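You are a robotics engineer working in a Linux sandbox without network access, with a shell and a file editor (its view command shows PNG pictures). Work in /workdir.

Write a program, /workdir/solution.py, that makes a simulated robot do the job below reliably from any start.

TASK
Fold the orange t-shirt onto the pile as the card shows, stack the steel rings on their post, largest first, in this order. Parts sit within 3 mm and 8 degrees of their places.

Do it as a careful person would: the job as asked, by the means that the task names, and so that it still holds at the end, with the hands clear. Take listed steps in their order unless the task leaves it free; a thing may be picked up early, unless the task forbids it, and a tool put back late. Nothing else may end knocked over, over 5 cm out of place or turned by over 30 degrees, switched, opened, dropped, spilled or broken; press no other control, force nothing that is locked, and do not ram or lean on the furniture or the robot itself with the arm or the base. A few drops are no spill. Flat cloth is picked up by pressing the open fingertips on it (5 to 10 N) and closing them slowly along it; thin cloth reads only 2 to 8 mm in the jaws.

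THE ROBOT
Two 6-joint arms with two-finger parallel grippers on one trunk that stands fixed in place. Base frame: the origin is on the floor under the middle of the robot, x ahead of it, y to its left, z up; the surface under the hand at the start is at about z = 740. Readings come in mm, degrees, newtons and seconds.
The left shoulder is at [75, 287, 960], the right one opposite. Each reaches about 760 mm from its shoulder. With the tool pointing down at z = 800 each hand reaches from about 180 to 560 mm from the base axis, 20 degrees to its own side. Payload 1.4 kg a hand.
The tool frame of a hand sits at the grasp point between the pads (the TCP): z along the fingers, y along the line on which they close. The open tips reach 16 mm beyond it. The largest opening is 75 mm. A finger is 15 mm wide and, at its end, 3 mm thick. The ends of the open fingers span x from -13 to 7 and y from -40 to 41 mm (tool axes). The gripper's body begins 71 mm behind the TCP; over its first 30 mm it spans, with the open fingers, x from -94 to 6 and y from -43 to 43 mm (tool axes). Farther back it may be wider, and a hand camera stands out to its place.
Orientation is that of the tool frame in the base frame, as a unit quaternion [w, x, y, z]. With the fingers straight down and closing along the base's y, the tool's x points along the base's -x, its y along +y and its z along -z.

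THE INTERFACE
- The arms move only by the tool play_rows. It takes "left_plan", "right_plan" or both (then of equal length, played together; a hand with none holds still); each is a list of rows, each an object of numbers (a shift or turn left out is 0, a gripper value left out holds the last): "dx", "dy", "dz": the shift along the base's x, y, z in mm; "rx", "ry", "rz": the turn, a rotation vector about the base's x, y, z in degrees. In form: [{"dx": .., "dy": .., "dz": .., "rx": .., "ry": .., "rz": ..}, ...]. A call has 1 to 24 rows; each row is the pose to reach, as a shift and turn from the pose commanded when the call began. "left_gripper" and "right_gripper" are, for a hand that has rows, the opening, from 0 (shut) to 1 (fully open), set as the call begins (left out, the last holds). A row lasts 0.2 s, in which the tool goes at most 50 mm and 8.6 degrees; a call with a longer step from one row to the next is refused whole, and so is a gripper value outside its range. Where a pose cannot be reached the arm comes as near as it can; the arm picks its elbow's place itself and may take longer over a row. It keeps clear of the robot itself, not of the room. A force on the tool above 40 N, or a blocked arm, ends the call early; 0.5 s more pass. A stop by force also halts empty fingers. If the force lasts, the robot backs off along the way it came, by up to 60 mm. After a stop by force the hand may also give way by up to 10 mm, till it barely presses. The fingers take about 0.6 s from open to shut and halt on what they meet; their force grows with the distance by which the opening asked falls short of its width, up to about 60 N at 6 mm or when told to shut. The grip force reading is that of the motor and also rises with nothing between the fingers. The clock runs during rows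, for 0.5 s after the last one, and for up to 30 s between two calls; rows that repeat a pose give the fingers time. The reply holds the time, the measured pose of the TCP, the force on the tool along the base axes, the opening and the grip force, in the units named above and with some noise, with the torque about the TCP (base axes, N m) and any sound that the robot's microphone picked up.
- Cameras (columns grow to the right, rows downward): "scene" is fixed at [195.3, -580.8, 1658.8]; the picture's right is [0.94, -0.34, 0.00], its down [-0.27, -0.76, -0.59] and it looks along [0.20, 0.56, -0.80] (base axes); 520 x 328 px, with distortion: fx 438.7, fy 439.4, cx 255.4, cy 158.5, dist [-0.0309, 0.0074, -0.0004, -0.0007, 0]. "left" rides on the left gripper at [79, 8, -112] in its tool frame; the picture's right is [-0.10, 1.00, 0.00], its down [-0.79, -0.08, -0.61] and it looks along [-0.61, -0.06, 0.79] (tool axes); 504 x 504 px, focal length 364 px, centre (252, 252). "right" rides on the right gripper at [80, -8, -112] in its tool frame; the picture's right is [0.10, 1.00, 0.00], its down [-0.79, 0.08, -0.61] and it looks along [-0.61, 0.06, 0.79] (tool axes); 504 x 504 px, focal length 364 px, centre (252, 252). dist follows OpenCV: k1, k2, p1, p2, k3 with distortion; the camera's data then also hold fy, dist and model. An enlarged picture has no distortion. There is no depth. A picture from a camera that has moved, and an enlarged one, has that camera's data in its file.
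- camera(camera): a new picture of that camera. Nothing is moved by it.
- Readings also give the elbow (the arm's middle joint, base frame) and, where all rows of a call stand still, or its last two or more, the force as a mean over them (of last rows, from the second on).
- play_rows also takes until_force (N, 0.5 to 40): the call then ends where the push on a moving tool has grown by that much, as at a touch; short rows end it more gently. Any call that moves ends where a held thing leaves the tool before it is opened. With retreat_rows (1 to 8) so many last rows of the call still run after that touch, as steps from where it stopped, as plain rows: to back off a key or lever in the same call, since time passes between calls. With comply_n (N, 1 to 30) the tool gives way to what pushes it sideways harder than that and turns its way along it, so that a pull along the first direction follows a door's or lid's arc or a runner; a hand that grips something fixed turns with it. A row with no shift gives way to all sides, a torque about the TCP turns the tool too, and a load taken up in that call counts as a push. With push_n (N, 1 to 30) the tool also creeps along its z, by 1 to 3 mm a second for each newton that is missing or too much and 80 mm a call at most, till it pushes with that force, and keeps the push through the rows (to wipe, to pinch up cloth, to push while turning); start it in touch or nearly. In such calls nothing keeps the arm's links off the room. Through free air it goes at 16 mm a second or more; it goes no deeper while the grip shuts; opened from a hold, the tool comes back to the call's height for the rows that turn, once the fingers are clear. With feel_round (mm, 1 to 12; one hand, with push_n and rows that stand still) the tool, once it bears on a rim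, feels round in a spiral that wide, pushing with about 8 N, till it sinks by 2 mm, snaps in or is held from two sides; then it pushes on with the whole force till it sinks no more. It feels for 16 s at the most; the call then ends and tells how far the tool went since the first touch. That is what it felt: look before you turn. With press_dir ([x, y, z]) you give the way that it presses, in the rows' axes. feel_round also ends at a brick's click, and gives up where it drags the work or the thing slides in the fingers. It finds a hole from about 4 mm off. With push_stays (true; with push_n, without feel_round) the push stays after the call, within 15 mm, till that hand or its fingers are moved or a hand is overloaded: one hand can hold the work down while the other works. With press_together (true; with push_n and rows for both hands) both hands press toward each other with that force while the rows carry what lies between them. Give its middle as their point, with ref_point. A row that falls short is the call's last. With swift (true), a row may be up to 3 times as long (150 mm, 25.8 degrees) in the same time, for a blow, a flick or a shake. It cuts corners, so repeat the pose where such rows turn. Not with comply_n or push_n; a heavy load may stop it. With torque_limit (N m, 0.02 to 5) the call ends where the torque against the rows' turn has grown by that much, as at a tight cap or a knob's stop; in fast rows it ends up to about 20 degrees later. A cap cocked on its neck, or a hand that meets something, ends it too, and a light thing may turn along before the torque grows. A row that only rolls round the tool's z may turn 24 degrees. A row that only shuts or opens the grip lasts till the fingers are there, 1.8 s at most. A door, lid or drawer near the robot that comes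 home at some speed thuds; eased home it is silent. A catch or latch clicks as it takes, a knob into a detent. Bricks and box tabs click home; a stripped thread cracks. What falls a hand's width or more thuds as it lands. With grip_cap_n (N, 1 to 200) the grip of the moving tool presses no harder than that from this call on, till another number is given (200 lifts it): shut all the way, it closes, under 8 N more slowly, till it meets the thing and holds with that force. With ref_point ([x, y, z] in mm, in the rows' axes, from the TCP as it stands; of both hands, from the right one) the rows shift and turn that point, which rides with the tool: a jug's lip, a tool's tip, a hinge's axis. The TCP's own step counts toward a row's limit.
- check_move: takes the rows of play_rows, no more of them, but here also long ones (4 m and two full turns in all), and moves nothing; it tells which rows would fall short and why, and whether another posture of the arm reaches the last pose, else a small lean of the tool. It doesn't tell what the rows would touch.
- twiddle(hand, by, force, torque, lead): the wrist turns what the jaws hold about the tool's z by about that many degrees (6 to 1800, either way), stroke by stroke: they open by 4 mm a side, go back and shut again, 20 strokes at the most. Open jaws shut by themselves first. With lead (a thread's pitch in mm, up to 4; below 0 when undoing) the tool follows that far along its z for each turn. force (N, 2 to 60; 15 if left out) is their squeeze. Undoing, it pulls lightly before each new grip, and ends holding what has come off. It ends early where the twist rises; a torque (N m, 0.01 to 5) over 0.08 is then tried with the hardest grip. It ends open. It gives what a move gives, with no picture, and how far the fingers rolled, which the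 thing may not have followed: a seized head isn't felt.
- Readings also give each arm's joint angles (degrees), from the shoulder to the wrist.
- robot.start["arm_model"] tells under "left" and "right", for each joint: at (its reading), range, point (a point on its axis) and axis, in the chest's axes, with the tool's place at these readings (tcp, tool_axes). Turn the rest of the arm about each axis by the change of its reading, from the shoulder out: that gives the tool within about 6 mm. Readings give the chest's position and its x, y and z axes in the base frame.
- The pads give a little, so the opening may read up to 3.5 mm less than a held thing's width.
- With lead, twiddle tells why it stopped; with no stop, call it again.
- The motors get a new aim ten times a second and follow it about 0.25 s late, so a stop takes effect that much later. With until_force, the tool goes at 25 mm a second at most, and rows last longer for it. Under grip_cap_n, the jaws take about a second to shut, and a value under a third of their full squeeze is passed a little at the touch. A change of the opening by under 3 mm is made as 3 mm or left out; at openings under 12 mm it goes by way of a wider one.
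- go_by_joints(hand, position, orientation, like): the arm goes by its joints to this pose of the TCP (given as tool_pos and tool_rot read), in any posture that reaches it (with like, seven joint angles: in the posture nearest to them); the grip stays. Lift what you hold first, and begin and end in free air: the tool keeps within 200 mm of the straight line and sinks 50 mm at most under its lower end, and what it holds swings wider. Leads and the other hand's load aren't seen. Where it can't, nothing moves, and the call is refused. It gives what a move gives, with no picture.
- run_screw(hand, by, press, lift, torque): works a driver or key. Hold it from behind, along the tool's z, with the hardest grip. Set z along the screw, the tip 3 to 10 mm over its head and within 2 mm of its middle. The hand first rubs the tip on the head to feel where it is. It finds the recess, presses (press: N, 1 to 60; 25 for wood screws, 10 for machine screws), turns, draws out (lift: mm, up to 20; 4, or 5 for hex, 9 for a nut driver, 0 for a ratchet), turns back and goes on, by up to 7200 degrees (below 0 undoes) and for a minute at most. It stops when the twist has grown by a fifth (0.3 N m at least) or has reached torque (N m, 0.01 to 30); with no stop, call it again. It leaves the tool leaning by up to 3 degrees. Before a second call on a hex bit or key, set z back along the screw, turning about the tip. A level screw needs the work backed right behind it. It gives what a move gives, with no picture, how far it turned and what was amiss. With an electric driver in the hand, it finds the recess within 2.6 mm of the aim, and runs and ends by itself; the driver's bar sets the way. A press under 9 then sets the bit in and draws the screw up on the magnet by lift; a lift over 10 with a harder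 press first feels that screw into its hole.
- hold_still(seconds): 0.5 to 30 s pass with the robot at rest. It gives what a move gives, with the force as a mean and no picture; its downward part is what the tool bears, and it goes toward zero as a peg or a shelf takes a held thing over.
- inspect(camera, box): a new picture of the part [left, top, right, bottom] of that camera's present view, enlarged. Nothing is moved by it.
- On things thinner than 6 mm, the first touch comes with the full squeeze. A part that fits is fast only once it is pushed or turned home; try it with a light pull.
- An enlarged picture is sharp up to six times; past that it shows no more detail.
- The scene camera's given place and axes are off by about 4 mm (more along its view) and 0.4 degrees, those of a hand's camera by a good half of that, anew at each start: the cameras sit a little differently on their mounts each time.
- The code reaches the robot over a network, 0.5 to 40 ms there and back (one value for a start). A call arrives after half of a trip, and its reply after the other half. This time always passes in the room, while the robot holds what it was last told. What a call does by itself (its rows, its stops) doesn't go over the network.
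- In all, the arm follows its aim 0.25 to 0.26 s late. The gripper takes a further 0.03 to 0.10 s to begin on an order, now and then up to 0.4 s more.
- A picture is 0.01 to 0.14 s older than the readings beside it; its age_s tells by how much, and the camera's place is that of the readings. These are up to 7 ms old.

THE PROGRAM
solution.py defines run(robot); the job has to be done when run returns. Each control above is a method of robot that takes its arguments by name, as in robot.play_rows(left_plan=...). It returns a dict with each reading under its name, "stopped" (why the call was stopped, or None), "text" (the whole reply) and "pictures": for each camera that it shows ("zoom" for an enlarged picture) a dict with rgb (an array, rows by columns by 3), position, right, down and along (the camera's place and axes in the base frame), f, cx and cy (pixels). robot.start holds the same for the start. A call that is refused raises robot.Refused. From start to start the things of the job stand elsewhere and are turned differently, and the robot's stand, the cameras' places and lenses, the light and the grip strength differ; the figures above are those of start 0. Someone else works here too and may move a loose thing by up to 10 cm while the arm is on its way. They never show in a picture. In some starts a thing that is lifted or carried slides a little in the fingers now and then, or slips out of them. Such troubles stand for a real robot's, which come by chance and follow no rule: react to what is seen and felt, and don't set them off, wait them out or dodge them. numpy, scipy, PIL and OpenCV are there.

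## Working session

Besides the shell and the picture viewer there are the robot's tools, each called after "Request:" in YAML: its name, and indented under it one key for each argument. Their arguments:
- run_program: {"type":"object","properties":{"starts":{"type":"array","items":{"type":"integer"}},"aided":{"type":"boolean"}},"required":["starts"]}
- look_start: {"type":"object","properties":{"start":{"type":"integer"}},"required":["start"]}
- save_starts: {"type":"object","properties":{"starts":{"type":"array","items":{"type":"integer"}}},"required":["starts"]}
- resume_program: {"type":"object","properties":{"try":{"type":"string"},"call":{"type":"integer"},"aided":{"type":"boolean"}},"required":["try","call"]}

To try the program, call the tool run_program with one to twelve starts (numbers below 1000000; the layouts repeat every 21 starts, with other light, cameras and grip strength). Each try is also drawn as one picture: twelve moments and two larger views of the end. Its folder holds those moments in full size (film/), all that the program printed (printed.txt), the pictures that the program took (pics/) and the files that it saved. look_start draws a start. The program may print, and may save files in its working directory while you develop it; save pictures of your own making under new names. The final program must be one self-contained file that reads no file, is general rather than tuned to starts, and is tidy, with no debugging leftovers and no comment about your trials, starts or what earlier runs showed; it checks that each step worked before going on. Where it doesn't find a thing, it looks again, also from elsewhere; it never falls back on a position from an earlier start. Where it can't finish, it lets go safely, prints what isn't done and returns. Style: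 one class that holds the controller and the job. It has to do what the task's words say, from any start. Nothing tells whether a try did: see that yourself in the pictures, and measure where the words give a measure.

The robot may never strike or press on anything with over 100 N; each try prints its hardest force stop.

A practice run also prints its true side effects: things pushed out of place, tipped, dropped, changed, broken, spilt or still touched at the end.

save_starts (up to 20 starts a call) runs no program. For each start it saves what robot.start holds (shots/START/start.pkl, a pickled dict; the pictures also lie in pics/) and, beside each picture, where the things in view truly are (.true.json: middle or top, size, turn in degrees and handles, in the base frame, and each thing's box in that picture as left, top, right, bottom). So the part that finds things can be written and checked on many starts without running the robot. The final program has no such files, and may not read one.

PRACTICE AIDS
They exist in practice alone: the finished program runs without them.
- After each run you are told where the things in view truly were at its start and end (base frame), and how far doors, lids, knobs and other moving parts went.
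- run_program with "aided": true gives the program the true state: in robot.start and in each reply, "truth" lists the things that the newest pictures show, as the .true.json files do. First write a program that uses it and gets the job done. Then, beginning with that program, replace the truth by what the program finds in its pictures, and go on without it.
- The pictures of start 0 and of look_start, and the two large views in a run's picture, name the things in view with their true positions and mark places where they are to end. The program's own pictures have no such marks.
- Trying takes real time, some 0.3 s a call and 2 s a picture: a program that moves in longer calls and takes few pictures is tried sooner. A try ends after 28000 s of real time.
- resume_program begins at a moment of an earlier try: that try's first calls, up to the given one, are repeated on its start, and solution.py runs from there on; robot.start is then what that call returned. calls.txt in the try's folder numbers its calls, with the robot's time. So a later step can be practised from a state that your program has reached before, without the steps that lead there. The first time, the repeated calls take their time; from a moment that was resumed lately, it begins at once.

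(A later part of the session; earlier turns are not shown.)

Request:
run_program:
  starts: [252,277,299,321,344,371,397,400,422,448,473,499]
  aided: true

```text
start 252: the program crashed; ended at 229 s after 127 calls; force stops 2, the hardest at 40 N; side effects: none; picture: runs/019_start252/film.png
truly, at the start (base frame, mm): orange t-shirt middle [415.0, 296.0, 742.0], its own corners (two of the hem, then the upper outer ends) [[185.0, 127.0, 742.0], [182.0, 460.0, 742.0], [527.0, 550.0, 743.0], [533.0, 45.0, 743.0]], the middle of its top edge [618.0, 298.0, 742.0], 100% lying open; large ballast ring middle [538.0, -168.0, 746.0], turned -92.0 degrees; medium ballast ring middle [569.0, -40.0, 746.0], turned -77.0 degrees; small ballast ring middle [487.0, -257.0, 746.0], turned 135.0 degrees; tiny ballast ring middle [605.0, -239.0, 746.0], turned 64.0 degrees; brown carton left bottom flap middle [250.0, -560.0, 748.0], turned to 0.0 degrees (shut 90.0, open 0.0); probe box middle [230.0, -360.0, 755.0], turned -87.0 degrees; brown carton left wall middle [335.0, -560.0, 748.0], turned to 2.0 degrees (shut 90.0, open 0.0); gauge block box middle [320.0, -360.0, 754.0], turned -94.0 degrees; brown carton front bottom flap middle [246.0, -595.0, 742.0], turned to 0.0 degrees (shut 90.0, open 0.0); brown carton middle [335.0, -595.0, 742.0], turned -90.0 degrees; load cell box middle [410.0, -360.0, 760.0], turned -85.0 degrees; brown carton left top flap middle [420.0, -560.0, 748.0], turned to 0.0 degrees (shut 90.0, open 0.0); brown carton front top flap middle [424.0, -595.0, 742.0], turned to 0.0 degrees (shut 90.0, open 0.0); brown carton back bottom flap middle [246.0, -745.0, 751.0], turned to 0.0 degrees (shut 90.0, open 0.0);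 brown carton back wall middle [335.0, -745.0, 751.0], turned to 178.0 degrees (shut 90.0, open 0.0)
truly, at the end (base frame, mm): orange t-shirt middle [244.0, 83.0, 759.0], its own corners (two of the hem, then the upper outer ends) [[216.0, 82.0, 776.0], [160.0, 45.0, 742.0], [263.0, 160.0, 758.0], [259.0, 103.0, 748.0]], the middle of its top edge [199.0, 156.0, 742.0], 24% lying open; large ballast ring middle [538.0, -168.0, 746.0], turned -92.0 degrees; medium ballast ring middle [569.0, -40.0, 746.0], turned -77.0 degrees; small ballast ring middle [487.0, -257.0, 746.0], turned 135.0 degrees; tiny ballast ring middle [605.0, -239.0, 746.0], turned 64.0 degrees; folded orange t-shirt middle [288.0, -175.0, 771.0], turned -87.0 degrees; folded orange t-shirt middle [299.0, -169.0, 750.0], turned -90.0 degrees; probe box middle [230.0, -360.0, 755.0], turned -87.0 degrees; gauge block box middle [320.0, -360.0, 754.0], turned -94.0 degrees; load cell box middle [410.0, -360.0, 760.0], turned -85.0 degrees
truly, parts that move: brown carton left bottom flap turns from 90 (shut) to 0 (open) degrees: 0 at the start, 0 to 0 on the way, 0 at the end; brown carton left wall turns from 90 (shut) to 0 (open) degrees: 2 at the start, 2 to 2 on the way, 2 at the end; brown carton front bottom flap turns from 90 (shut) to 0 (open) degrees: 0 at the start, 0 to 0 on the way, 0 at the end; brown carton left top flap turns from 90 (shut) to 0 (open) degrees: 0 at the start, 0 to 0 on the way, 0 at the end; brown carton front top flap turns from 90 (shut) to 0 (open) degrees: 0 at the start, 0 to 0 on the way, 0 at the end; brown carton back bottom flap turns from 90 (shut) to 0 (open) degrees: 0 at the start, 0 to 0 on the way, 0 at the end; brown carton back wall turns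 from 90 (shut) to 0 (open) degrees: 178 at the start, 178 to 178 on the way, 178 at the end; brown carton back top flap turns from 90 (shut) to 0 (open) degrees: 0 at the start, 0 to 0 on the way, 0 at the end
Traceback (most recent call last):
  File "solution.py", line 1211, in run
    b.result()
    ~~~~~~~~^^
  File "solution.py", line 1195, in result
    v=s.pile_view('res'); x,y=s.pile[:2].astype(int); s.top(v,'res',795,(x-170,x+170),(y-170,y+170),782)
  File "solution.py", line 1191, in pile_view
    s.park('left')
    ~~~~~~^^^^^^^^
  File "solution.py", line 318, in park
    self.travel({hand: (place, attitude(0))})
    ~~~~~~~~~~~^^^^^^^^^^^^^^^^^^^^^^^^^^^^^^
  File "solution.py", line 274, in travel
    self.drive({hand: [self.goal[hand]] for hand in astray}, hold=hold)
    ~~~~~~~~~~^^^^^^^^^^^^^^^^^^^^^^^^^^^^^^^^^^^^^^^^^^^^^^^^^^^^^^^^^
  File "solution.py", line 227, in drive
    return self.send(rows, width)
           ~~~~~~~~~^^^^^^^^^^^^^
  File "solution.py", line 203, in send
    reply = self.call('play_rows', **plans, **grips)
  File "solution.py", line 1121, in call
    r=Job.call(s,name,**a); s.n+=1
  File "solution.py", line 96, in call
    reply = getattr(self.robot, name)(**arguments)
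Refused: row 1 steps farther than a row can; nothing moved

start 277: the program crashed; ended at 220 s after 113 calls; force stops 0; side effects: dummy tee is still touched; picture: runs/019_start277/film.png
truly, at the start (base frame, mm): orange t-shirt middle [446.0, 179.0, 742.0], its own corners (two of the hem, then the upper outer ends) [[228.0, -4.0, 742.0], [203.0, 328.0, 742.0], [542.0, 440.0, 743.0], [580.0, -64.0, 743.0]], the middle of its top edge [648.0, 195.0, 742.0], 100% lying open; large ballast ring middle [530.0, -280.0, 746.0], turned -90.0 degrees; medium ballast ring middle [640.0, -117.0, 746.0], turned 70.0 degrees; small ballast ring middle [604.0, -238.0, 746.0], turned 67.0 degrees; tiny ballast ring middle [541.0, -379.0, 746.0], turned 68.0 degrees; probe box middle [280.0, -460.0, 755.0], turned -87.0 degrees; gauge block box middle [370.0, -460.0, 754.0], turned -94.0 degrees; brown carton left bottom flap middle [300.0, -660.0, 748.0], turned to 0.0 degrees (shut 90.0, open 0.0); brown carton front bottom flap middle [296.0, -695.0, 742.0], turned to 0.0 degrees (shut 90.0, open 0.0); load cell box middle [460.0, -460.0, 760.0], turned -85.0 degrees; brown carton left wall middle [385.0, -660.0, 748.0], turned to 2.0 degrees (shut 90.0, open 0.0); brown carton middle [385.0, -695.0, 742.0], turned -90.0 degrees; folded orange t-shirt middle [341.0, -236.0, 771.0], turned -87.0 degrees; folded orange t-shirt middle [352.0, -230.0, 750.0], turned -90.0 degrees; brown carton left top flap middle [470.0, -660.0, 748.0], turned to 0.0 degrees (shut 90.0, open 0.0); brown carton front top flap middle [474.0, -695.0, 742.0], turned to 0.0 degrees (shut 90.0, open 0.0)
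truly, at the end (base frame, mm): orange t-shirt middle [315.0, -11.0, 903.0], its own corners (two of the hem, then the upper outer ends) [[285.0, 3.0, 1004.0], [291.0, -87.0, 1009.0], [307.0, -60.0, 887.0], [295.0, -36.0, 882.0]], the middle of its top edge [293.0, -6.0, 962.0], 13% lying open; large ballast ring middle [530.0, -280.0, 746.0], turned -90.0 degrees; medium ballast ring middle [640.0, -117.0, 746.0], turned 70.0 degrees; small ballast ring middle [604.0, -238.0, 746.0], turned 67.0 degrees; tiny ballast ring middle [541.0, -379.0, 746.0], turned 68.0 degrees; folded orange t-shirt middle [341.0, -236.0, 771.0], turned -87.0 degrees; folded orange t-shirt middle [352.0, -230.0, 750.0], turned -90.0 degrees; probe box middle [280.0, -460.0, 755.0], turned -87.0 degrees; gauge block box middle [370.0, -460.0, 754.0], turned -94.0 degrees
truly, parts that move: brown carton left bottom flap turns from 90 (shut) to 0 (open) degrees: 0 at the start, 0 to 0 on the way, 0 at the end; brown carton front bottom flap turns from 90 (shut) to 0 (open) degrees: 0 at the start, 0 to 0 on the way, 0 at the end; brown carton left wall turns from 90 (shut) to 0 (open) degrees: 2 at the start, 2 to 2 on the way, 2 at the end; brown carton left top flap turns from 90 (shut) to 0 (open) degrees: 0 at the start, 0 to 0 on the way, 0 at the end; brown carton front top flap turns from 90 (shut) to 0 (open) degrees: 0 at the start, 0 to 0 on the way, 0 at the end; brown carton back bottom flap turns from 90 (shut) to 0 (open) degrees: 0 at the start, 0 to 0 on the way, 0 at the end
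Traceback (most recent call last):
  File "solution.py", line 1209, in run
    try: b.fold_shirt()
         ~~~~~~~~~~~~^^
  File "solution.py", line 757, in fold_shirt
    self.turn_over(self.ahead(packet, ends[0] + 5), ends[1] - ends[0])
    ~~~~~~~~~~~~~~^^^^^^^^^^^^^^^^^^^^^^^^^^^^^^^^^^^^^^^^^^^^^^^^^^^^
  File "solution.py", line 1183, in turn_over
    s.check('turn'); s.tag='t'; s.ref=s.pile; print('  turn',a); r=Job.turn_over(s,*a); s.tag=''; return r
                                                                   ~~~~~~~~~~~~~^^^^^^
  File "solution.py", line 723, in turn_over
    self.carry(path)
    ~~~~~~~~~~^^^^^^
  File "solution.py", line 1185, in carry
    r=Job.carry(s,*a,**k); s.brief('carried',HANDS)
  File "solution.py", line 649, in carry
    return self.follow({hand: [pair[hand] for pair in pairs] for hand in HANDS}, give=LEVEL, **options)
           ~~~~~~~~~~~^^^^^^^^^^^^^^^^^^^^^^^^^^^^^^^^^^^^^^^^^^^^^^^^^^^^^^^^^^^^^^^^^^^^^^^^^^^^^^^^^
  File "solution.py", line 237, in follow
    return self.drive(goals, width, hold)
           ~~~~~~~~~~^^^^^^^^^^^^^^^^^^^^
  File "solution.py", line 227, in drive
    return self.send(rows, width)
           ~~~~~~~~~^^^^^^^^^^^^^
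  File "solution.py", line 203, in send
    reply = self.call('play_rows', **plans, **grips)
  File "solution.py", line 1121, in call
    r=Job.call(s,name,**a); s.n+=1
  File "solution.py", line 96, in call
    reply = getattr(self.robot, name)(**arguments)
Refused: row 1 steps farther than a row can; nothing moved

start 299: the program crashed; ended at 220 s after 118 calls; force stops 0; side effects: none; picture: runs/019_start299/film.png
truly, at the start (base frame, mm): orange t-shirt middle [458.0, 316.0, 742.0], its own corners (two of the hem, then the upper outer ends) [[232.0, 142.0, 742.0], [221.0, 475.0, 742.0], [564.0, 572.0, 743.0], [581.0, 68.0, 743.0]], the middle of its top edge [661.0, 323.0, 742.0], 100% lying open; large ballast ring middle [480.0, -180.0, 746.0], turned -90.0 degrees; medium ballast ring middle [602.0, -74.0, 746.0], turned 22.0 degrees; small ballast ring middle [553.0, -212.0, 746.0], turned 129.0 degrees; tiny ballast ring middle [671.0, -268.0, 746.0], turned 53.0 degrees; brown carton left bottom flap middle [250.0, -560.0, 748.0], turned to 0.0 degrees (shut 90.0, open 0.0); probe box middle [230.0, -360.0, 755.0], turned -87.0 degrees; brown carton left wall middle [335.0, -560.0, 748.0], turned to 2.0 degrees (shut 90.0, open 0.0); brown carton front bottom flap middle [246.0, -595.0, 742.0], turned to 0.0 degrees (shut 90.0, open 0.0); gauge block box middle [320.0, -360.0, 754.0], turned -94.0 degrees; brown carton middle [335.0, -595.0, 742.0], turned -90.0 degrees; load cell box middle [410.0, -360.0, 760.0], turned -85.0 degrees; brown carton left top flap middle [420.0, -560.0, 748.0], turned to 0.0 degrees (shut 90.0, open 0.0); folded orange t-shirt middle [285.0, -98.0, 771.0], turned -88.0 degrees; brown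 carton front top flap middle [424.0, -595.0, 742.0], turned to 0.0 degrees (shut 90.0, open 0.0); folded orange t-shirt middle [295.0, -94.0, 750.0], turned -91.0 degrees
truly, at the end (base frame, mm): orange t-shirt middle [256.0, 41.0, 765.0], its own corners (two of the hem, then the upper outer ends) [[150.0, 79.0, 742.0], [164.0, -58.0, 778.0], [298.0, 86.0, 758.0], [229.0, 65.0, 745.0]], the middle of its top edge [239.0, 158.0, 742.0], 27% lying open; large ballast ring middle [480.0, -180.0, 746.0], turned -90.0 degrees; medium ballast ring middle [602.0, -74.0, 746.0], turned 22.0 degrees; small ballast ring middle [553.0, -212.0, 746.0], turned 129.0 degrees; tiny ballast ring middle [671.0, -268.0, 746.0], turned 53.0 degrees; folded orange t-shirt middle [285.0, -98.0, 771.0], turned -88.0 degrees; folded orange t-shirt middle [295.0, -94.0, 750.0], turned -91.0 degrees; probe box middle [230.0, -360.0, 755.0], turned -87.0 degrees; gauge block box middle [320.0, -360.0, 754.0], turned -94.0 degrees
truly, parts that move: brown carton left bottom flap turns from 90 (shut) to 0 (open) degrees: 0 at the start, 0 to 0 on the way, 0 at the end; brown carton left wall turns from 90 (shut) to 0 (open) degrees: 2 at the start, 2 to 2 on the way, 2 at the end; brown carton front bottom flap turns from 90 (shut) to 0 (open) degrees: 0 at the start, 0 to 0 on the way, 0 at the end; brown carton left top flap turns from 90 (shut) to 0 (open) degrees: 0 at the start, 0 to 0 on the way, 0 at the end; brown carton front top flap turns from 90 (shut) to 0 (open) degrees: 0 at the start, 0 to 0 on the way, 0 at the end; brown carton back bottom flap turns from 90 (shut) to 0 (open) degrees: 0 at the start, 0 to 0 on the way, 0 at the end; brown carton back wall turns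 from 90 (shut) to 0 (open) degrees: 178 at the start, 178 to 178 on the way, 178 at the end; brown carton back top flap turns from 90 (shut) to 0 (open) degrees: 0 at the start, 0 to 0 on the way, 0 at the end
Traceback (most recent call last):
  File "solution.py", line 1211, in run
    b.result()
    ~~~~~~~~^^
  File "solution.py", line 1195, in result
    v=s.pile_view('res'); x,y=s.pile[:2].astype(int); s.top(v,'res',795,(x-170,x+170),(y-170,y+170),782)
  File "solution.py", line 1191, in pile_view
    s.park('left')
    ~~~~~~^^^^^^^^
  File "solution.py", line 318, in park
    self.travel({hand: (place, attitude(0))})
    ~~~~~~~~~~~^^^^^^^^^^^^^^^^^^^^^^^^^^^^^^
  File "solution.py", line 274, in travel
    self.drive({hand: [self.goal[hand]] for hand in astray}, hold=hold)
    ~~~~~~~~~~^^^^^^^^^^^^^^^^^^^^^^^^^^^^^^^^^^^^^^^^^^^^^^^^^^^^^^^^^
  File "solution.py", line 227, in drive
    return self.send(rows, width)
           ~~~~~~~~~^^^^^^^^^^^^^
  File "solution.py", line 203, in send
    reply = self.call('play_rows', **plans, **grips)
  File "solution.py", line 1121, in call
    r=Job.call(s,name,**a); s.n+=1
  File "solution.py", line 96, in call
    reply = getattr(self.robot, name)(**arguments)
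Refused: row 1 steps farther than a row can; nothing moved

start 321: the program ran to its end; ended at 204 s after 107 calls; force stops 0; side effects: none; picture: runs/019_start321/film.png
truly, at the start (base frame, mm): orange t-shirt middle [448.0, 327.0, 742.0], its own corners (two of the hem, then the upper outer ends) [[225.0, 150.0, 742.0], [209.0, 483.0, 742.0], [551.0, 585.0, 743.0], [575.0, 81.0, 743.0]], the middle of its top edge [651.0, 337.0, 742.0], 100% lying open; large ballast ring middle [485.0, -200.0, 746.0], turned -3.0 degrees; medium ballast ring middle [566.0, -89.0, 746.0], turned -52.0 degrees; small ballast ring middle [605.0, -171.0, 746.0], turned -39.0 degrees; tiny ballast ring middle [558.0, -279.0, 746.0], turned 44.0 degrees; brown carton left bottom flap middle [250.0, -560.0, 748.0], turned to 0.0 degrees (shut 90.0, open 0.0); probe box middle [230.0, -360.0, 755.0], turned -87.0 degrees; brown carton left wall middle [335.0, -560.0, 748.0], turned to 2.0 degrees (shut 90.0, open 0.0); brown carton front bottom flap middle [246.0, -595.0, 742.0], turned to 0.0 degrees (shut 90.0, open 0.0); gauge block box middle [320.0, -360.0, 754.0], turned -94.0 degrees; brown carton middle [335.0, -595.0, 742.0], turned -90.0 degrees; folded orange t-shirt middle [292.0, -121.0, 771.0], turned -88.0 degrees; folded orange t-shirt middle [302.0, -117.0, 750.0], turned -91.0 degrees; brown carton left top flap middle [420.0, -560.0, 748.0], turned to 0.0 degrees (shut 90.0, open 0.0); load cell box middle [410.0, -360.0, 760.0], turned -85.0 degrees; brown carton front top flap middle [424.0, -595.0, 742.0], turned to 0.0 degrees (shut 90.0, open 0.0)
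truly, at the end (base frame, mm): orange t-shirt middle [358.0, 260.0, 753.0], its own corners (two of the hem, then the upper outer ends) [[245.0, 290.0, 761.0], [254.0, 192.0, 758.0], [357.0, 330.0, 755.0], [325.0, 246.0, 748.0]], the middle of its top edge [268.0, 282.0, 741.0], 24% lying open; large ballast ring middle [485.0, -200.0, 746.0], turned -3.0 degrees; medium ballast ring middle [566.0, -89.0, 746.0], turned -52.0 degrees; small ballast ring middle [605.0, -171.0, 746.0], turned -39.0 degrees; tiny ballast ring middle [558.0, -279.0, 746.0], turned 44.0 degrees; probe box middle [230.0, -360.0, 755.0], turned -87.0 degrees; gauge block box middle [320.0, -360.0, 754.0], turned -94.0 degrees; load cell box middle [410.0, -360.0, 760.0], turned -85.0 degrees; folded orange t-shirt middle [292.0, -121.0, 771.0], turned -88.0 degrees; folded orange t-shirt middle [302.0, -117.0, 750.0], turned -91.0 degrees; brown carton left bottom flap middle [250.0, -560.0, 748.0], turned to 0.0 degrees (shut 90.0, open 0.0); brown carton left wall middle [335.0, -560.0, 748.0], turned to 2.0 degrees (shut 90.0, open 0.0); address label middle [560.0, -380.0, 815.0], turned -90.0 degrees; brown carton front bottom flap middle [246.0, -595.0, 742.0], turned to 0.0 degrees (shut 90.0, open 0.0); brown carton left top flap middle [420.0, -560.0, 748.0], turned to 0.0 degrees (shut 90.0, open 0.0); brown carton middle [335.0, -595.0, 742.0], turned -90.0 degrees
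truly, parts that move: brown carton left bottom flap turns from 90 (shut) to 0 (open) degrees: 0 at the start, 0 to 0 on the way, 0 at the end; brown carton left wall turns from 90 (shut) to 0 (open) degrees: 2 at the start, 2 to 2 on the way, 2 at the end; brown carton front bottom flap turns from 90 (shut) to 0 (open) degrees: 0 at the start, 0 to 0 on the way, 0 at the end; brown carton left top flap turns from 90 (shut) to 0 (open) degrees: 0 at the start, 0 to 0 on the way, 0 at the end; brown carton front top flap turns from 90 (shut) to 0 (open) degrees: 0 at the start, 0 to 0 on the way, 0 at the end; brown carton back bottom flap turns from 90 (shut) to 0 (open) degrees: 0 at the start, 0 to 0 on the way, 0 at the end; brown carton back wall turns from 90 (shut) to 0 (open) degrees: 178 at the start, 178 to 178 on the way, 178 at the end; brown carton back top flap turns from 90 (shut) to 0 (open) degrees: 0 at the start, 0 to 0 on the way, 0 at the end

start 344: the program ran to its end; ended at 210 s after 113 calls; force stops 0; side effects: none; picture: runs/019_start344/film.png
truly, at the start (base frame, mm): orange t-shirt middle [410.0, 299.0, 742.0], its own corners (two of the hem, then the upper outer ends) [[194.0, 113.0, 742.0], [165.0, 444.0, 742.0], [502.0, 560.0, 743.0], [546.0, 57.0, 743.0]], the middle of its top edge [612.0, 316.0, 742.0], 100% lying open; large ballast ring middle [578.0, -137.0, 746.0], turned 79.0 degrees; medium ballast ring middle [623.0, 83.0, 746.0], turned -89.0 degrees; small ballast ring middle [494.0, -263.0, 746.0], turned -98.0 degrees; tiny ballast ring middle [567.0, -254.0, 746.0], turned -172.0 degrees; probe box middle [230.0, -360.0, 755.0], turned -87.0 degrees; brown carton left bottom flap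 middle [250.0, -560.0, 748.0], turned to 0.0 degrees (shut 90.0, open 0.0); gauge block box middle [320.0, -360.0, 754.0], turned -94.0 degrees; brown carton left wall middle [335.0, -560.0, 748.0], turned to 2.0 degrees (shut 90.0, open 0.0); brown carton front bottom flap middle [246.0, -595.0, 742.0], turned to 0.0 degrees (shut 90.0, open 0.0); brown carton middle [335.0, -595.0, 742.0], turned -90.0 degrees; load cell box middle [410.0, -360.0, 760.0], turned -85.0 degrees; brown carton left top flap middle [420.0, -560.0, 748.0], turned to 0.0 degrees (shut 90.0, open 0.0); brown carton front top flap middle [424.0, -595.0, 742.0], turned to 0.0 degrees (shut 90.0, open 0.0); address label middle [560.0, -380.0, 815.0], turned -90.0 degrees; brown carton back bottom flap middle [246.0, -745.0, 751.0], turned to 0.0 degrees (shut 90.0, open 0.0)
truly, at the end (base frame, mm): orange t-shirt middle [353.0, 263.0, 753.0], its own corners (two of the hem, then the upper outer ends) [[270.0, 322.0, 758.0], [245.0, 211.0, 761.0], [329.0, 278.0, 762.0], [305.0, 223.0, 746.0]], the middle of its top edge [246.0, 266.0, 742.0], 26% lying open; large ballast ring middle [578.0, -137.0, 746.0], turned 79.0 degrees; medium ballast ring middle [623.0, 83.0, 746.0], turned -89.0 degrees; small ballast ring middle [494.0, -263.0, 746.0], turned -98.0 degrees; tiny ballast ring middle [567.0, -254.0, 746.0], turned -172.0 degrees; probe box middle [230.0, -360.0, 755.0], turned -87.0 degrees; gauge block box middle [320.0, -360.0, 754.0], turned -94.0 degrees; load cell box middle [410.0, -360.0, 760.0], turned -85.0 degrees; folded orange t-shirt middle [297.0, -151.0, 771.0], turned -90.0 degrees; folded orange t-shirt middle [307.0, -148.0, 750.0], turned -93.0 degrees; brown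 carton left bottom flap middle [250.0, -560.0, 748.0], turned to 0.0 degrees (shut 90.0, open 0.0); brown carton left wall middle [335.0, -560.0, 748.0], turned to 2.0 degrees (shut 90.0, open 0.0); address label middle [560.0, -380.0, 815.0], turned -90.0 degrees; brown carton front bottom flap middle [246.0, -595.0, 742.0], turned to 0.0 degrees (shut 90.0, open 0.0); brown carton left top flap middle [420.0, -560.0, 748.0], turned to 0.0 degrees (shut 90.0, open 0.0); brown carton middle [335.0, -595.0, 742.0], turned -90.0 degrees
truly, parts that move: brown carton left bottom flap turns from 90 (shut) to 0 (open) degrees: 0 at the start, 0 to 0 on the way, 0 at the end; brown carton left wall turns from 90 (shut) to 0 (open) degrees: 2 at the start, 2 to 2 on the way, 2 at the end; brown carton front bottom flap turns from 90 (shut) to 0 (open) degrees: 0 at the start, 0 to 0 on the way, 0 at the end; brown carton left top flap turns from 90 (shut) to 0 (open) degrees: 0 at the start, 0 to 0 on the way, 0 at the end; brown carton front top flap turns from 90 (shut) to 0 (open) degrees: 0 at the start, 0 to 0 on the way, 0 at the end; brown carton back bottom flap turns from 90 (shut) to 0 (open) degrees: 0 at the start, 0 to 0 on the way, 0 at the end; brown carton back wall turns from 90 (shut) to 0 (open) degrees: 178 at the start, 178 to 178 on the way, 178 at the end; brown carton back top flap turns from 90 (shut) to 0 (open) degrees: 0 at the start, 0 to 0 on the way, 0 at the end

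start 371: the program ran to its end; ended at 232 s after 116 calls; force stops 0; side effects: none; picture: runs/019_start371/film.png
truly, at the start (base frame, mm): orange t-shirt middle [409.0, 221.0, 742.0], its own corners (two of the hem, then the upper outer ends) [[189.0, 40.0, 742.0], [167.0, 373.0, 742.0], [507.0, 481.0, 743.0], [540.0, -23.0, 743.0]], the middle of its top edge [611.0, 234.0, 742.0], 100% lying open; large ballast ring middle [552.0, -105.0, 746.0], turned 111.0 degrees; medium ballast ring middle [530.0, -307.0, 746.0], turned 14.0 degrees; small ballast ring middle [604.0, -299.0, 746.0], turned 34.0 degrees; tiny ballast ring middle [606.0, -206.0, 746.0], turned -111.0 degrees; probe box middle [230.0, -410.0, 755.0], turned -87.0 degrees; gauge block box middle [320.0, -410.0, 754.0], turned -94.0 degrees; brown carton left bottom flap middle [250.0, -610.0, 748.0], turned to 0.0 degrees (shut 90.0, open 0.0); brown carton left wall middle [335.0, -610.0, 748.0], turned to 2.0 degrees (shut 90.0, open 0.0); brown carton front bottom flap middle [246.0, -645.0, 742.0], turned to 0.0 degrees (shut 90.0, open 0.0); load cell box middle [410.0, -410.0, 760.0], turned -85.0 degrees; brown carton middle [335.0, -645.0, 742.0], turned -90.0 degrees; brown carton left top flap middle [420.0, -610.0, 748.0], turned to 0.0 degrees (shut 90.0, open 0.0); brown carton front top flap middle [424.0, -645.0, 742.0], turned to 0.0 degrees (shut 90.0, open 0.0); folded orange t-shirt middle [290.0, -202.0, 771.0], turned -89.0 degrees; address label middle [560.0, -430.0, 815.0], turned -90.0 degrees
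truly, at the end (base frame, mm): orange t-shirt middle [344.0, 176.0, 749.0], its own corners (two of the hem, then the upper outer ends) [[261.0, 377.0, 751.0], [435.0, 371.0, 746.0], [326.0, 39.0, 761.0], [367.0, 77.0, 753.0]], the middle of its top edge [281.0, 3.0, 742.0], 49% lying open; large ballast ring middle [552.0, -105.0, 746.0], turned 111.0 degrees; medium ballast ring middle [530.0, -307.0, 746.0], turned 14.0 degrees; small ballast ring middle [604.0, -299.0, 746.0], turned 34.0 degrees; tiny ballast ring middle [606.0, -206.0, 746.0], turned -111.0 degrees; probe box middle [230.0, -410.0, 755.0], turned -87.0 degrees; gauge block box middle [320.0, -410.0, 754.0], turned -94.0 degrees; folded orange t-shirt middle [290.0, -202.0, 771.0], turned -89.0 degrees; folded orange t-shirt middle [300.0, -198.0, 750.0], turned -92.0 degrees; load cell box middle [410.0, -410.0, 760.0], turned -85.0 degrees; address label middle [560.0, -430.0, 815.0], turned -90.0 degrees; brown carton left bottom flap middle [250.0, -610.0, 748.0], turned to 0.0 degrees (shut 90.0, open 0.0); brown carton left wall middle [335.0, -610.0, 748.0], turned to 2.0 degrees (shut 90.0, open 0.0); label feeder middle [586.0, -430.0, 777.0], turned -90.0 degrees; brown carton left top flap middle [420.0, -610.0, 748.0], turned to 0.0 degrees (shut 90.0, open 0.0); brown carton front bottom flap middle [246.0, -645.0, 742.0], turned to 0.0 degrees (shut 90.0, open 0.0)
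truly, parts that move: brown carton left bottom flap turns from 90 (shut) to 0 (open) degrees: 0 at the start, 0 to 0 on the way, 0 at the end; brown carton left wall turns from 90 (shut) to 0 (open) degrees: 2 at the start, 2 to 2 on the way, 2 at the end; brown carton front bottom flap turns from 90 (shut) to 0 (open) degrees: 0 at the start, 0 to 0 on the way, 0 at the end; brown carton left top flap turns from 90 (shut) to 0 (open) degrees: 0 at the start, 0 to 0 on the way, 0 at the end; brown carton front top flap turns from 90 (shut) to 0 (open) degrees: 0 at the start, 0 to 0 on the way, 0 at the end; brown carton back bottom flap turns from 90 (shut) to 0 (open) degrees: 0 at the start, 0 to 0 on the way, 0 at the end

start 397: the program crashed; ended at 210 s after 109 calls; force stops 0; side effects: dummy tee is still touched; picture: runs/019_start397/film.png
truly, at the start (base frame, mm): orange t-shirt middle [415.0, 208.0, 742.0], its own corners (two of the hem, then the upper outer ends) [[191.0, 32.0, 742.0], [177.0, 365.0, 742.0], [519.0, 465.0, 743.0], [540.0, -39.0, 743.0]], the middle of its top edge [618.0, 217.0, 742.0], 100% lying open; large ballast ring middle [540.0, -295.0, 746.0], turned -19.0 degrees; medium ballast ring middle [658.0, -5.0, 746.0], turned -61.0 degrees; small ballast ring middle [620.0, -196.0, 746.0], turned 16.0 degrees; tiny ballast ring middle [490.0, -411.0, 746.0], turned -135.0 degrees; probe box middle [230.0, -460.0, 755.0], turned -87.0 degrees; gauge block box middle [320.0, -460.0, 754.0], turned -94.0 degrees; brown carton left bottom flap middle [250.0, -660.0, 748.0], turned to 0.0 degrees (shut 90.0, open 0.0); load cell box middle [410.0, -460.0, 760.0], turned -85.0 degrees; brown carton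 left wall middle [335.0, -660.0, 748.0], turned to 2.0 degrees (shut 90.0, open 0.0); brown carton front bottom flap middle [246.0, -695.0, 742.0], turned to 0.0 degrees (shut 90.0, open 0.0); brown carton middle [335.0, -695.0, 742.0], turned -90.0 degrees; folded orange t-shirt middle [305.0, -255.0, 771.0], turned -84.0 degrees; brown carton left top flap middle [420.0, -660.0, 748.0], turned to 0.0 degrees (shut 90.0, open 0.0); folded orange t-shirt middle [317.0, -246.0, 750.0], turned -86.0 degrees; brown carton front top flap middle [424.0, -695.0, 742.0], turned to 0.0 degrees (shut 90.0, open 0.0)
truly, at the end (base frame, mm): orange t-shirt middle [315.0, -2.0, 918.0], its own corners (two of the hem, then the upper outer ends) [[270.0, 52.0, 991.0], [293.0, -32.0, 1006.0], [256.0, 25.0, 873.0], [316.0, -19.0, 938.0]], the middle of its top edge [268.0, -47.0, 948.0], 13% lying open; large ballast ring middle [540.0, -295.0, 746.0], turned -19.0 degrees; medium ballast ring middle [658.0, -5.0, 746.0], turned -61.0 degrees; small ballast ring middle [620.0, -196.0, 746.0], turned 16.0 degrees; tiny ballast ring middle [490.0, -411.0, 746.0], turned -135.0 degrees; folded orange t-shirt middle [305.0, -255.0, 771.0], turned -84.0 degrees; folded orange t-shirt middle [317.0, -246.0, 750.0], turned -86.0 degrees
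truly, parts that move: brown carton left bottom flap turns from 90 (shut) to 0 (open) degrees: 0 at the start, 0 to 0 on the way, 0 at the end; brown carton left wall turns from 90 (shut) to 0 (open) degrees: 2 at the start, 2 to 2 on the way, 2 at the end; brown carton front bottom flap turns from 90 (shut) to 0 (open) degrees: 0 at the start, 0 to 0 on the way, 0 at the end; brown carton left top flap turns from 90 (shut) to 0 (open) degrees: 0 at the start, 0 to 0 on the way, 0 at the end; brown carton front top flap turns from 90 (shut) to 0 (open) degrees: 0 at the start, 0 to 0 on the way, 0 at the end
Traceback (most recent call last):
  File "solution.py", line 1209, in run
    try: b.fold_shirt()
         ~~~~~~~~~~~~^^
  File "solution.py", line 757, in fold_shirt
    self.turn_over(self.ahead(packet, ends[0] + 5), ends[1] - ends[0])
    ~~~~~~~~~~~~~~^^^^^^^^^^^^^^^^^^^^^^^^^^^^^^^^^^^^^^^^^^^^^^^^^^^^
  File "solution.py", line 1183, in turn_over
    s.check('turn'); s.tag='t'; s.ref=s.pile; print('  turn',a); r=Job.turn_over(s,*a); s.tag=''; return r
                                                                   ~~~~~~~~~~~~~^^^^^^
  File "solution.py", line 723, in turn_over
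    self.carry(path)
    ~~~~~~~~~~^^^^^^
  File "solution.py", line 1185, in carry
    r=Job.carry(s,*a,**k); s.brief('carried',HANDS)
  File "solution.py", line 649, in carry
    return self.follow({hand: [pair[hand] for pair in pairs] for hand in HANDS}, give=LEVEL, **options)
           ~~~~~~~~~~~^^^^^^^^^^^^^^^^^^^^^^^^^^^^^^^^^^^^^^^^^^^^^^^^^^^^^^^^^^^^^^^^^^^^^^^^^^^^^^^^^
  File "solution.py", line 237, in follow
    return self.drive(goals, width, hold)
           ~~~~~~~~~~^^^^^^^^^^^^^^^^^^^^
  File "solution.py", line 227, in drive
    return self.send(rows, width)
           ~~~~~~~~~^^^^^^^^^^^^^
  File "solution.py", line 203, in send
    reply = self.call('play_rows', **plans, **grips)
  File "solution.py", line 1121, in call
    r=Job.call(s,name,**a); s.n+=1
  File "solution.py", line 96, in call
    reply = getattr(self.robot, name)(**arguments)
Refused: row 1 steps farther than a row can; nothing moved

start 400: the program crashed; ended at 229 s after 121 calls; force stops 0; side effects: none; picture: runs/019_start400/film.png
truly, at the start (base frame, mm): orange t-shirt middle [411.0, 298.0, 742.0], its own corners (two of the hem, then the upper outer ends) [[196.0, 110.0, 742.0], [165.0, 442.0, 742.0], [502.0, 560.0, 743.0], [549.0, 57.0, 743.0]], the middle of its top edge [613.0, 317.0, 742.0], 100% lying open; large ballast ring middle [480.0, -180.0, 746.0], turned -90.0 degrees; medium ballast ring middle [606.0, -108.0, 746.0], turned -51.0 degrees; small ballast ring middle [597.0, -242.0, 746.0], turned 15.0 degrees; tiny ballast ring middle [479.0, 4.0, 746.0], turned 140.0 degrees; probe box middle [230.0, -360.0, 755.0], turned -87.0 degrees; brown carton left bottom flap middle [250.0, -560.0, 748.0], turned to 0.0 degrees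 (shut 90.0, open 0.0); gauge block box middle [320.0, -360.0, 754.0], turned -94.0 degrees; brown carton left wall middle [335.0, -560.0, 748.0], turned to 2.0 degrees (shut 90.0, open 0.0); brown carton front bottom flap middle [246.0, -595.0, 742.0], turned to 0.0 degrees (shut 90.0, open 0.0); brown carton middle [335.0, -595.0, 742.0], turned -90.0 degrees; load cell box middle [410.0, -360.0, 760.0], turned -85.0 degrees; brown carton left top flap middle [420.0, -560.0, 748.0], turned to 0.0 degrees (shut 90.0, open 0.0); folded orange t-shirt middle [292.0, -92.0, 771.0], turned -91.0 degrees; brown carton front top flap middle [424.0, -595.0, 742.0], turned to 0.0 degrees (shut 90.0, open 0.0); folded orange t-shirt middle [302.0, -90.0, 750.0], turned -94.0 degrees
truly, at the end (base frame, mm): orange t-shirt middle [257.0, -1.0, 793.0], its own corners (two of the hem, then the upper outer ends) [[225.0, 113.0, 780.0], [205.0, 25.0, 774.0], [211.0, 36.0, 762.0], [265.0, -27.0, 840.0]], the middle of its top edge [255.0, -80.0, 819.0], 20% lying open; large ballast ring middle [480.0, -180.0, 746.0], turned -90.0 degrees; medium ballast ring middle [606.0, -108.0, 746.0], turned -51.0 degrees; small ballast ring middle [597.0, -242.0, 746.0], turned 15.0 degrees; tiny ballast ring middle [479.0, 4.0, 746.0], turned 140.0 degrees; folded orange t-shirt middle [292.0, -92.0, 771.0], turned -91.0 degrees; folded orange t-shirt middle [302.0, -90.0, 750.0], turned -94.0 degrees; probe box middle [230.0, -360.0, 755.0], turned -87.0 degrees; gauge block box middle [320.0, -360.0, 754.0], turned -94.0 degrees; load cell box middle [410.0, -360.0, 760.0], turned -85.0 degrees
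truly, parts that move: brown carton left bottom flap turns from 90 (shut) to 0 (open) degrees: 0 at the start, 0 to 0 on the way, 0 at the end; brown carton left wall turns from 90 (shut) to 0 (open) degrees: 2 at the start, 2 to 2 on the way, 2 at the end; brown carton front bottom flap turns from 90 (shut) to 0 (open) degrees: 0 at the start, 0 to 0 on the way, 0 at the end; brown carton left top flap turns from 90 (shut) to 0 (open) degrees: 0 at the start, 0 to 0 on the way, 0 at the end; brown carton front top flap turns from 90 (shut) to 0 (open) degrees: 0 at the start, 0 to 0 on the way, 0 at the end; brown carton back bottom flap turns from 90 (shut) to 0 (open) degrees: 0 at the start, 0 to 0 on the way, 0 at the end; brown carton back wall turns from 90 (shut) to 0 (open) degrees: 178 at the start, 178 to 178 on the way, 178 at the end; brown carton back top flap turns from 90 (shut) to 0 (open) degrees: 0 at the start, 0 to 0 on the way, 0 at the end
Traceback (most recent call last):
  File "solution.py", line 1211, in run
    b.result()
    ~~~~~~~~^^
  File "solution.py", line 1195, in result
    v=s.pile_view('res'); x,y=s.pile[:2].astype(int); s.top(v,'res',795,(x-170,x+170),(y-170,y+170),782)
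  File "solution.py", line 1191, in pile_view
    s.park('left')
    ~~~~~~^^^^^^^^
  File "solution.py", line 318, in park
    self.travel({hand: (place, attitude(0))})
    ~~~~~~~~~~~^^^^^^^^^^^^^^^^^^^^^^^^^^^^^^
  File "solution.py", line 274, in travel
    self.drive({hand: [self.goal[hand]] for hand in astray}, hold=hold)
    ~~~~~~~~~~^^^^^^^^^^^^^^^^^^^^^^^^^^^^^^^^^^^^^^^^^^^^^^^^^^^^^^^^^
  File "solution.py", line 227, in drive
    return self.send(rows, width)
           ~~~~~~~~~^^^^^^^^^^^^^
  File "solution.py", line 203, in send
    reply = self.call('play_rows', **plans, **grips)
  File "solution.py", line 1121, in call
    r=Job.call(s,name,**a); s.n+=1
  File "solution.py", line 96, in call
    reply = getattr(self.robot, name)(**arguments)
Refused: row 1 steps farther than a row can; nothing moved

start 422: the program crashed; ended at 171 s after 95 calls; force stops 0; side effects: dummy tee is still touched; picture: runs/019_start422/film.png
truly, at the start (base frame, mm): orange t-shirt middle [416.0, 297.0, 742.0], its own corners (two of the hem, then the upper outer ends) [[207.0, 103.0, 742.0], [166.0, 434.0, 742.0], [499.0, 561.0, 743.0], [561.0, 60.0, 743.0]], the middle of its top edge [617.0, 321.0, 742.0], 100% lying open; large ballast ring middle [490.0, -164.0, 746.0], turned -93.0 degrees; medium ballast ring middle [565.0, -47.0, 746.0], turned 99.0 degrees; small ballast ring middle [403.0, 33.0, 746.0], turned -107.0 degrees; tiny ballast ring middle [532.0, -236.0, 746.0], turned 107.0 degrees; probe box middle [230.0, -360.0, 755.0], turned -87.0 degrees; brown carton left bottom flap middle [250.0, -560.0, 748.0], turned to 0.0 degrees (shut 90.0, open 0.0); gauge block box middle [320.0, -360.0, 754.0], turned -94.0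 degrees; brown carton left wall middle [335.0, -560.0, 748.0], turned to 2.0 degrees (shut 90.0, open 0.0); brown carton front bottom flap middle [246.0, -595.0, 742.0], turned to 0.0 degrees (shut 90.0, open 0.0); brown carton middle [335.0, -595.0, 742.0], turned -90.0 degrees; load cell box middle [410.0, -360.0, 760.0], turned -85.0 degrees; brown carton left top flap middle [420.0, -560.0, 748.0], turned to 0.0 degrees (shut 90.0, open 0.0); brown carton front top flap middle [424.0, -595.0, 742.0], turned to 0.0 degrees (shut 90.0, open 0.0); address label middle [560.0, -380.0, 815.0], turned -90.0 degrees; folded orange t-shirt middle [288.0, -162.0, 771.0], turned -86.0 degrees
truly, at the end (base frame, mm): orange t-shirt middle [281.0, 99.0, 826.0], its own corners (two of the hem, then the upper outer ends) [[232.0, 103.0, 977.0], [242.0, 11.0, 984.0], [300.0, 154.0, 760.0], [238.0, 136.0, 746.0]], the middle of its top edge [247.0, 205.0, 742.0], 20% lying open; large ballast ring middle [490.0, -164.0, 746.0], turned -93.0 degrees; medium ballast ring middle [565.0, -47.0, 746.0], turned 99.0 degrees; small ballast ring middle [403.0, 33.0, 746.0], turned -107.0 degrees; tiny ballast ring middle [532.0, -236.0, 746.0], turned 107.0 degrees; folded orange t-shirt middle [288.0, -162.0, 771.0], turned -86.0 degrees; folded orange t-shirt middle [300.0, -155.0, 750.0], turned -88.0 degrees; probe box middle [230.0, -360.0, 755.0], turned -87.0 degrees
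truly, parts that move: brown carton left bottom flap turns from 90 (shut) to 0 (open) degrees: 0 at the start, 0 to 0 on the way, 0 at the end; brown carton left wall turns from 90 (shut) to 0 (open) degrees: 2 at the start, 2 to 2 on the way, 2 at the end; brown carton front bottom flap turns from 90 (shut) to 0 (open) degrees: 0 at the start, 0 to 0 on the way, 0 at the end; brown carton left top flap turns from 90 (shut) to 0 (open) degrees: 0 at the start, 0 to 0 on the way, 0 at the end; brown carton front top flap turns from 90 (shut) to 0 (open) degrees: 0 at the start, 0 to 0 on the way, 0 at the end; brown carton back bottom flap turns from 90 (shut) to 0 (open) degrees: 0 at the start, 0 to 0 on the way, 0 at the end; brown carton back wall turns from 90 (shut) to 0 (open) degrees: 178 at the start, 178 to 178 on the way, 178 at the end; brown carton back top flap turns from 90 (shut) to 0 (open) degrees: 0 at the start, 0 to 0 on the way, 0 at the end
Traceback (most recent call last):
  File "solution.py", line 1209, in run
    try: b.fold_shirt()
         ~~~~~~~~~~~~^^
  File "solution.py", line 757, in fold_shirt
    self.turn_over(self.ahead(packet, ends[0] + 5), ends[1] - ends[0])
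    ~~~~~~~~~~~~~~^^^^^^^^^^^^^^^^^^^^^^^^^^^^^^^^^^^^^^^^^^^^^^^^^^^^
  File "solution.py", line 1183, in turn_over
    s.check('turn'); s.tag='t'; s.ref=s.pile; print('  turn',a); r=Job.turn_over(s,*a); s.tag=''; return r
                                                                   ~~~~~~~~~~~~~^^^^^^
  File "solution.py", line 723, in turn_over
    self.carry(path)
    ~~~~~~~~~~^^^^^^
  File "solution.py", line 1185, in carry
    r=Job.carry(s,*a,**k); s.brief('carried',HANDS)
  File "solution.py", line 649, in carry
    return self.follow({hand: [pair[hand] for pair in pairs] for hand in HANDS}, give=LEVEL, **options)
           ~~~~~~~~~~~^^^^^^^^^^^^^^^^^^^^^^^^^^^^^^^^^^^^^^^^^^^^^^^^^^^^^^^^^^^^^^^^^^^^^^^^^^^^^^^^^
  File "solution.py", line 237, in follow
    return self.drive(goals, width, hold)
           ~~~~~~~~~~^^^^^^^^^^^^^^^^^^^^
  File "solution.py", line 227, in drive
    return self.send(rows, width)
           ~~~~~~~~~^^^^^^^^^^^^^
  File "solution.py", line 203, in send
    reply = self.call('play_rows', **plans, **grips)
  File "solution.py", line 1121, in call
    r=Job.call(s,name,**a); s.n+=1
  File "solution.py", line 96, in call
    reply = getattr(self.robot, name)(**arguments)
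Refused: row 1 steps farther than a row can; nothing moved

start 448: the program ran to its end; ended at 214 s after 108 calls; force stops 1, the hardest at 43 N; side effects: dummy tee is still touched; picture: runs/019_start448/film.png
truly, at the start (base frame, mm): orange t-shirt middle [421.0, 271.0, 742.0], its own corners (two of the hem, then the upper outer ends) [[202.0, 88.0, 742.0], [178.0, 420.0, 742.0], [518.0, 530.0, 743.0], [553.0, 27.0, 743.0]], the middle of its top edge [623.0, 285.0, 742.0], 100% lying open; large ballast ring middle [614.0, -129.0, 746.0], turned -100.0 degrees; medium ballast ring middle [569.0, -46.0, 746.0], turned 90.0 degrees; small ballast ring middle [477.0, 11.0, 746.0], turned 97.0 degrees; tiny ballast ring middle [400.0, -273.0, 746.0], turned -11.0 degrees; folded orange t-shirt middle [287.0, -106.0, 771.0], turned -88.0 degrees; folded orange t-shirt middle [298.0, -101.0, 750.0], turned -90.0 degrees; gauge block box middle [320.0, -360.0, 754.0], turned -94.0 degrees; probe box middle [230.0, -360.0, 755.0], turned -87.0 degrees; load cell box middle [410.0, -360.0, 760.0], turned -85.0 degrees; address label middle [560.0, -380.0, 815.0], turned -90.0 degrees; label feeder middle [586.0, -380.0, 777.0], turned -90.0 degrees
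truly, at the end (base frame, mm): orange t-shirt middle [314.0, -139.0, 815.0], its own corners (two of the hem, then the upper outer ends) [[223.0, -202.0, 785.0], [282.0, -326.0, 953.0], [341.0, -45.0, 804.0], [273.0, -27.0, 789.0]], the middle of its top edge [309.0, 14.0, 743.0], 35% lying open; large ballast ring middle [614.0, -129.0, 746.0], turned -100.0 degrees; medium ballast ring middle [569.0, -46.0, 746.0], turned 90.0 degrees; small ballast ring middle [477.0, 11.0, 746.0], turned 97.0 degrees; tiny ballast ring middle [400.0, -273.0, 746.0], turned -11.0 degrees; probe box middle [230.0, -360.0, 755.0], turned -87.0 degrees; gauge block box middle [320.0, -360.0, 754.0], turned -94.0 degrees; load cell box middle [410.0, -360.0, 760.0], turned -85.0 degrees; folded orange t-shirt middle [287.0, -106.0, 771.0], turned -88.0 degrees; folded orange t-shirt middle [298.0, -101.0, 750.0], turned -90.0 degrees; brown carton left bottom flap middle [250.0, -560.0, 748.0], turned to 0.0 degrees (shut 90.0, open 0.0); brown carton left wall middle [335.0, -560.0, 748.0], turned to 2.0 degrees (shut 90.0, open 0.0); address label middle [560.0, -380.0, 815.0], turned -90.0 degrees; brown carton front bottom flap middle [246.0, -595.0, 742.0], turned to 0.0 degrees (shut 90.0, open 0.0); brown carton left top flap middle [420.0, -560.0, 748.0], turned to 0.0 degrees (shut 90.0, open 0.0); brown carton middle [335.0, -595.0, 742.0], turned -90.0 degrees
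truly, parts that move: brown carton left bottom flap turns from 90 (shut) to 0 (open) degrees: 0 at the start, 0 to 0 on the way, 0 at the end; brown carton left wall turns from 90 (shut) to 0 (open) degrees: 2 at the start, 2 to 2 on the way, 2 at the end; brown carton left top flap turns from 90 (shut) to 0 (open) degrees: 0 at the start, 0 to 0 on the way, 0 at the end; brown carton front bottom flap turns from 90 (shut) to 0 (open) degrees: 0 at the start, 0 to 0 on the way, 0 at the end; brown carton back bottom flap turns from 90 (shut) to 0 (open) degrees: 0 at the start, 0 to 0 on the way, 0 at the end; brown carton front top flap turns from 90 (shut) to 0 (open) degrees: 0 at the start, 0 to 0 on the way, 0 at the end; brown carton back wall turns from 90 (shut) to 0 (open) degrees: 178 at the start, 178 to 178 on the way, 178 at the end; brown carton back top flap turns from 90 (shut) to 0 (open) degrees: 0 at the start, 0 to 0 on the way, 0 at the end

start 473: the program ran to its end; ended at 262 s after 124 calls; force stops 2, the hardest at 42 N; side effects: none; picture: runs/019_start473/film.png
truly, at the start (base frame, mm): orange t-shirt middle [424.0, 227.0, 742.0], its own corners (two of the hem, then the upper outer ends) [[204.0, 46.0, 742.0], [182.0, 378.0, 742.0], [522.0, 487.0, 743.0], [555.0, -17.0, 743.0]], the middle of its top edge [626.0, 241.0, 742.0], 100% lying open; large ballast ring middle [491.0, -247.0, 746.0], turned -111.0 degrees; medium ballast ring middle [591.0, -194.0, 746.0], turned -174.0 degrees; small ballast ring middle [594.0, -306.0, 746.0], turned -123.0 degrees; tiny ballast ring middle [520.0, -316.0, 746.0], turned -101.0 degrees; probe box middle [230.0, -460.0, 755.0], turned -87.0 degrees; gauge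 block box middle [320.0, -460.0, 754.0], turned -94.0 degrees; brown carton left bottom flap middle [250.0, -660.0, 748.0], turned to 0.0 degrees (shut 90.0, open 0.0); load cell box middle [410.0, -460.0, 760.0], turned -85.0 degrees; brown carton left wall middle [335.0, -660.0, 748.0], turned to 2.0 degrees (shut 90.0, open 0.0); brown carton front bottom flap middle [246.0, -695.0, 742.0], turned to 0.0 degrees (shut 90.0, open 0.0); brown carton middle [335.0, -695.0, 742.0], turned -90.0 degrees; brown carton left top flap middle [420.0, -660.0, 748.0], turned to 0.0 degrees (shut 90.0, open 0.0); folded orange t-shirt middle [293.0, -240.0, 771.0], turned -88.0 degrees; folded orange t-shirt middle [303.0, -235.0, 750.0], turned -91.0 degrees; brown carton front top flap middle [424.0, -695.0, 742.0], turned to 0.0 degrees (shut 90.0, open 0.0)
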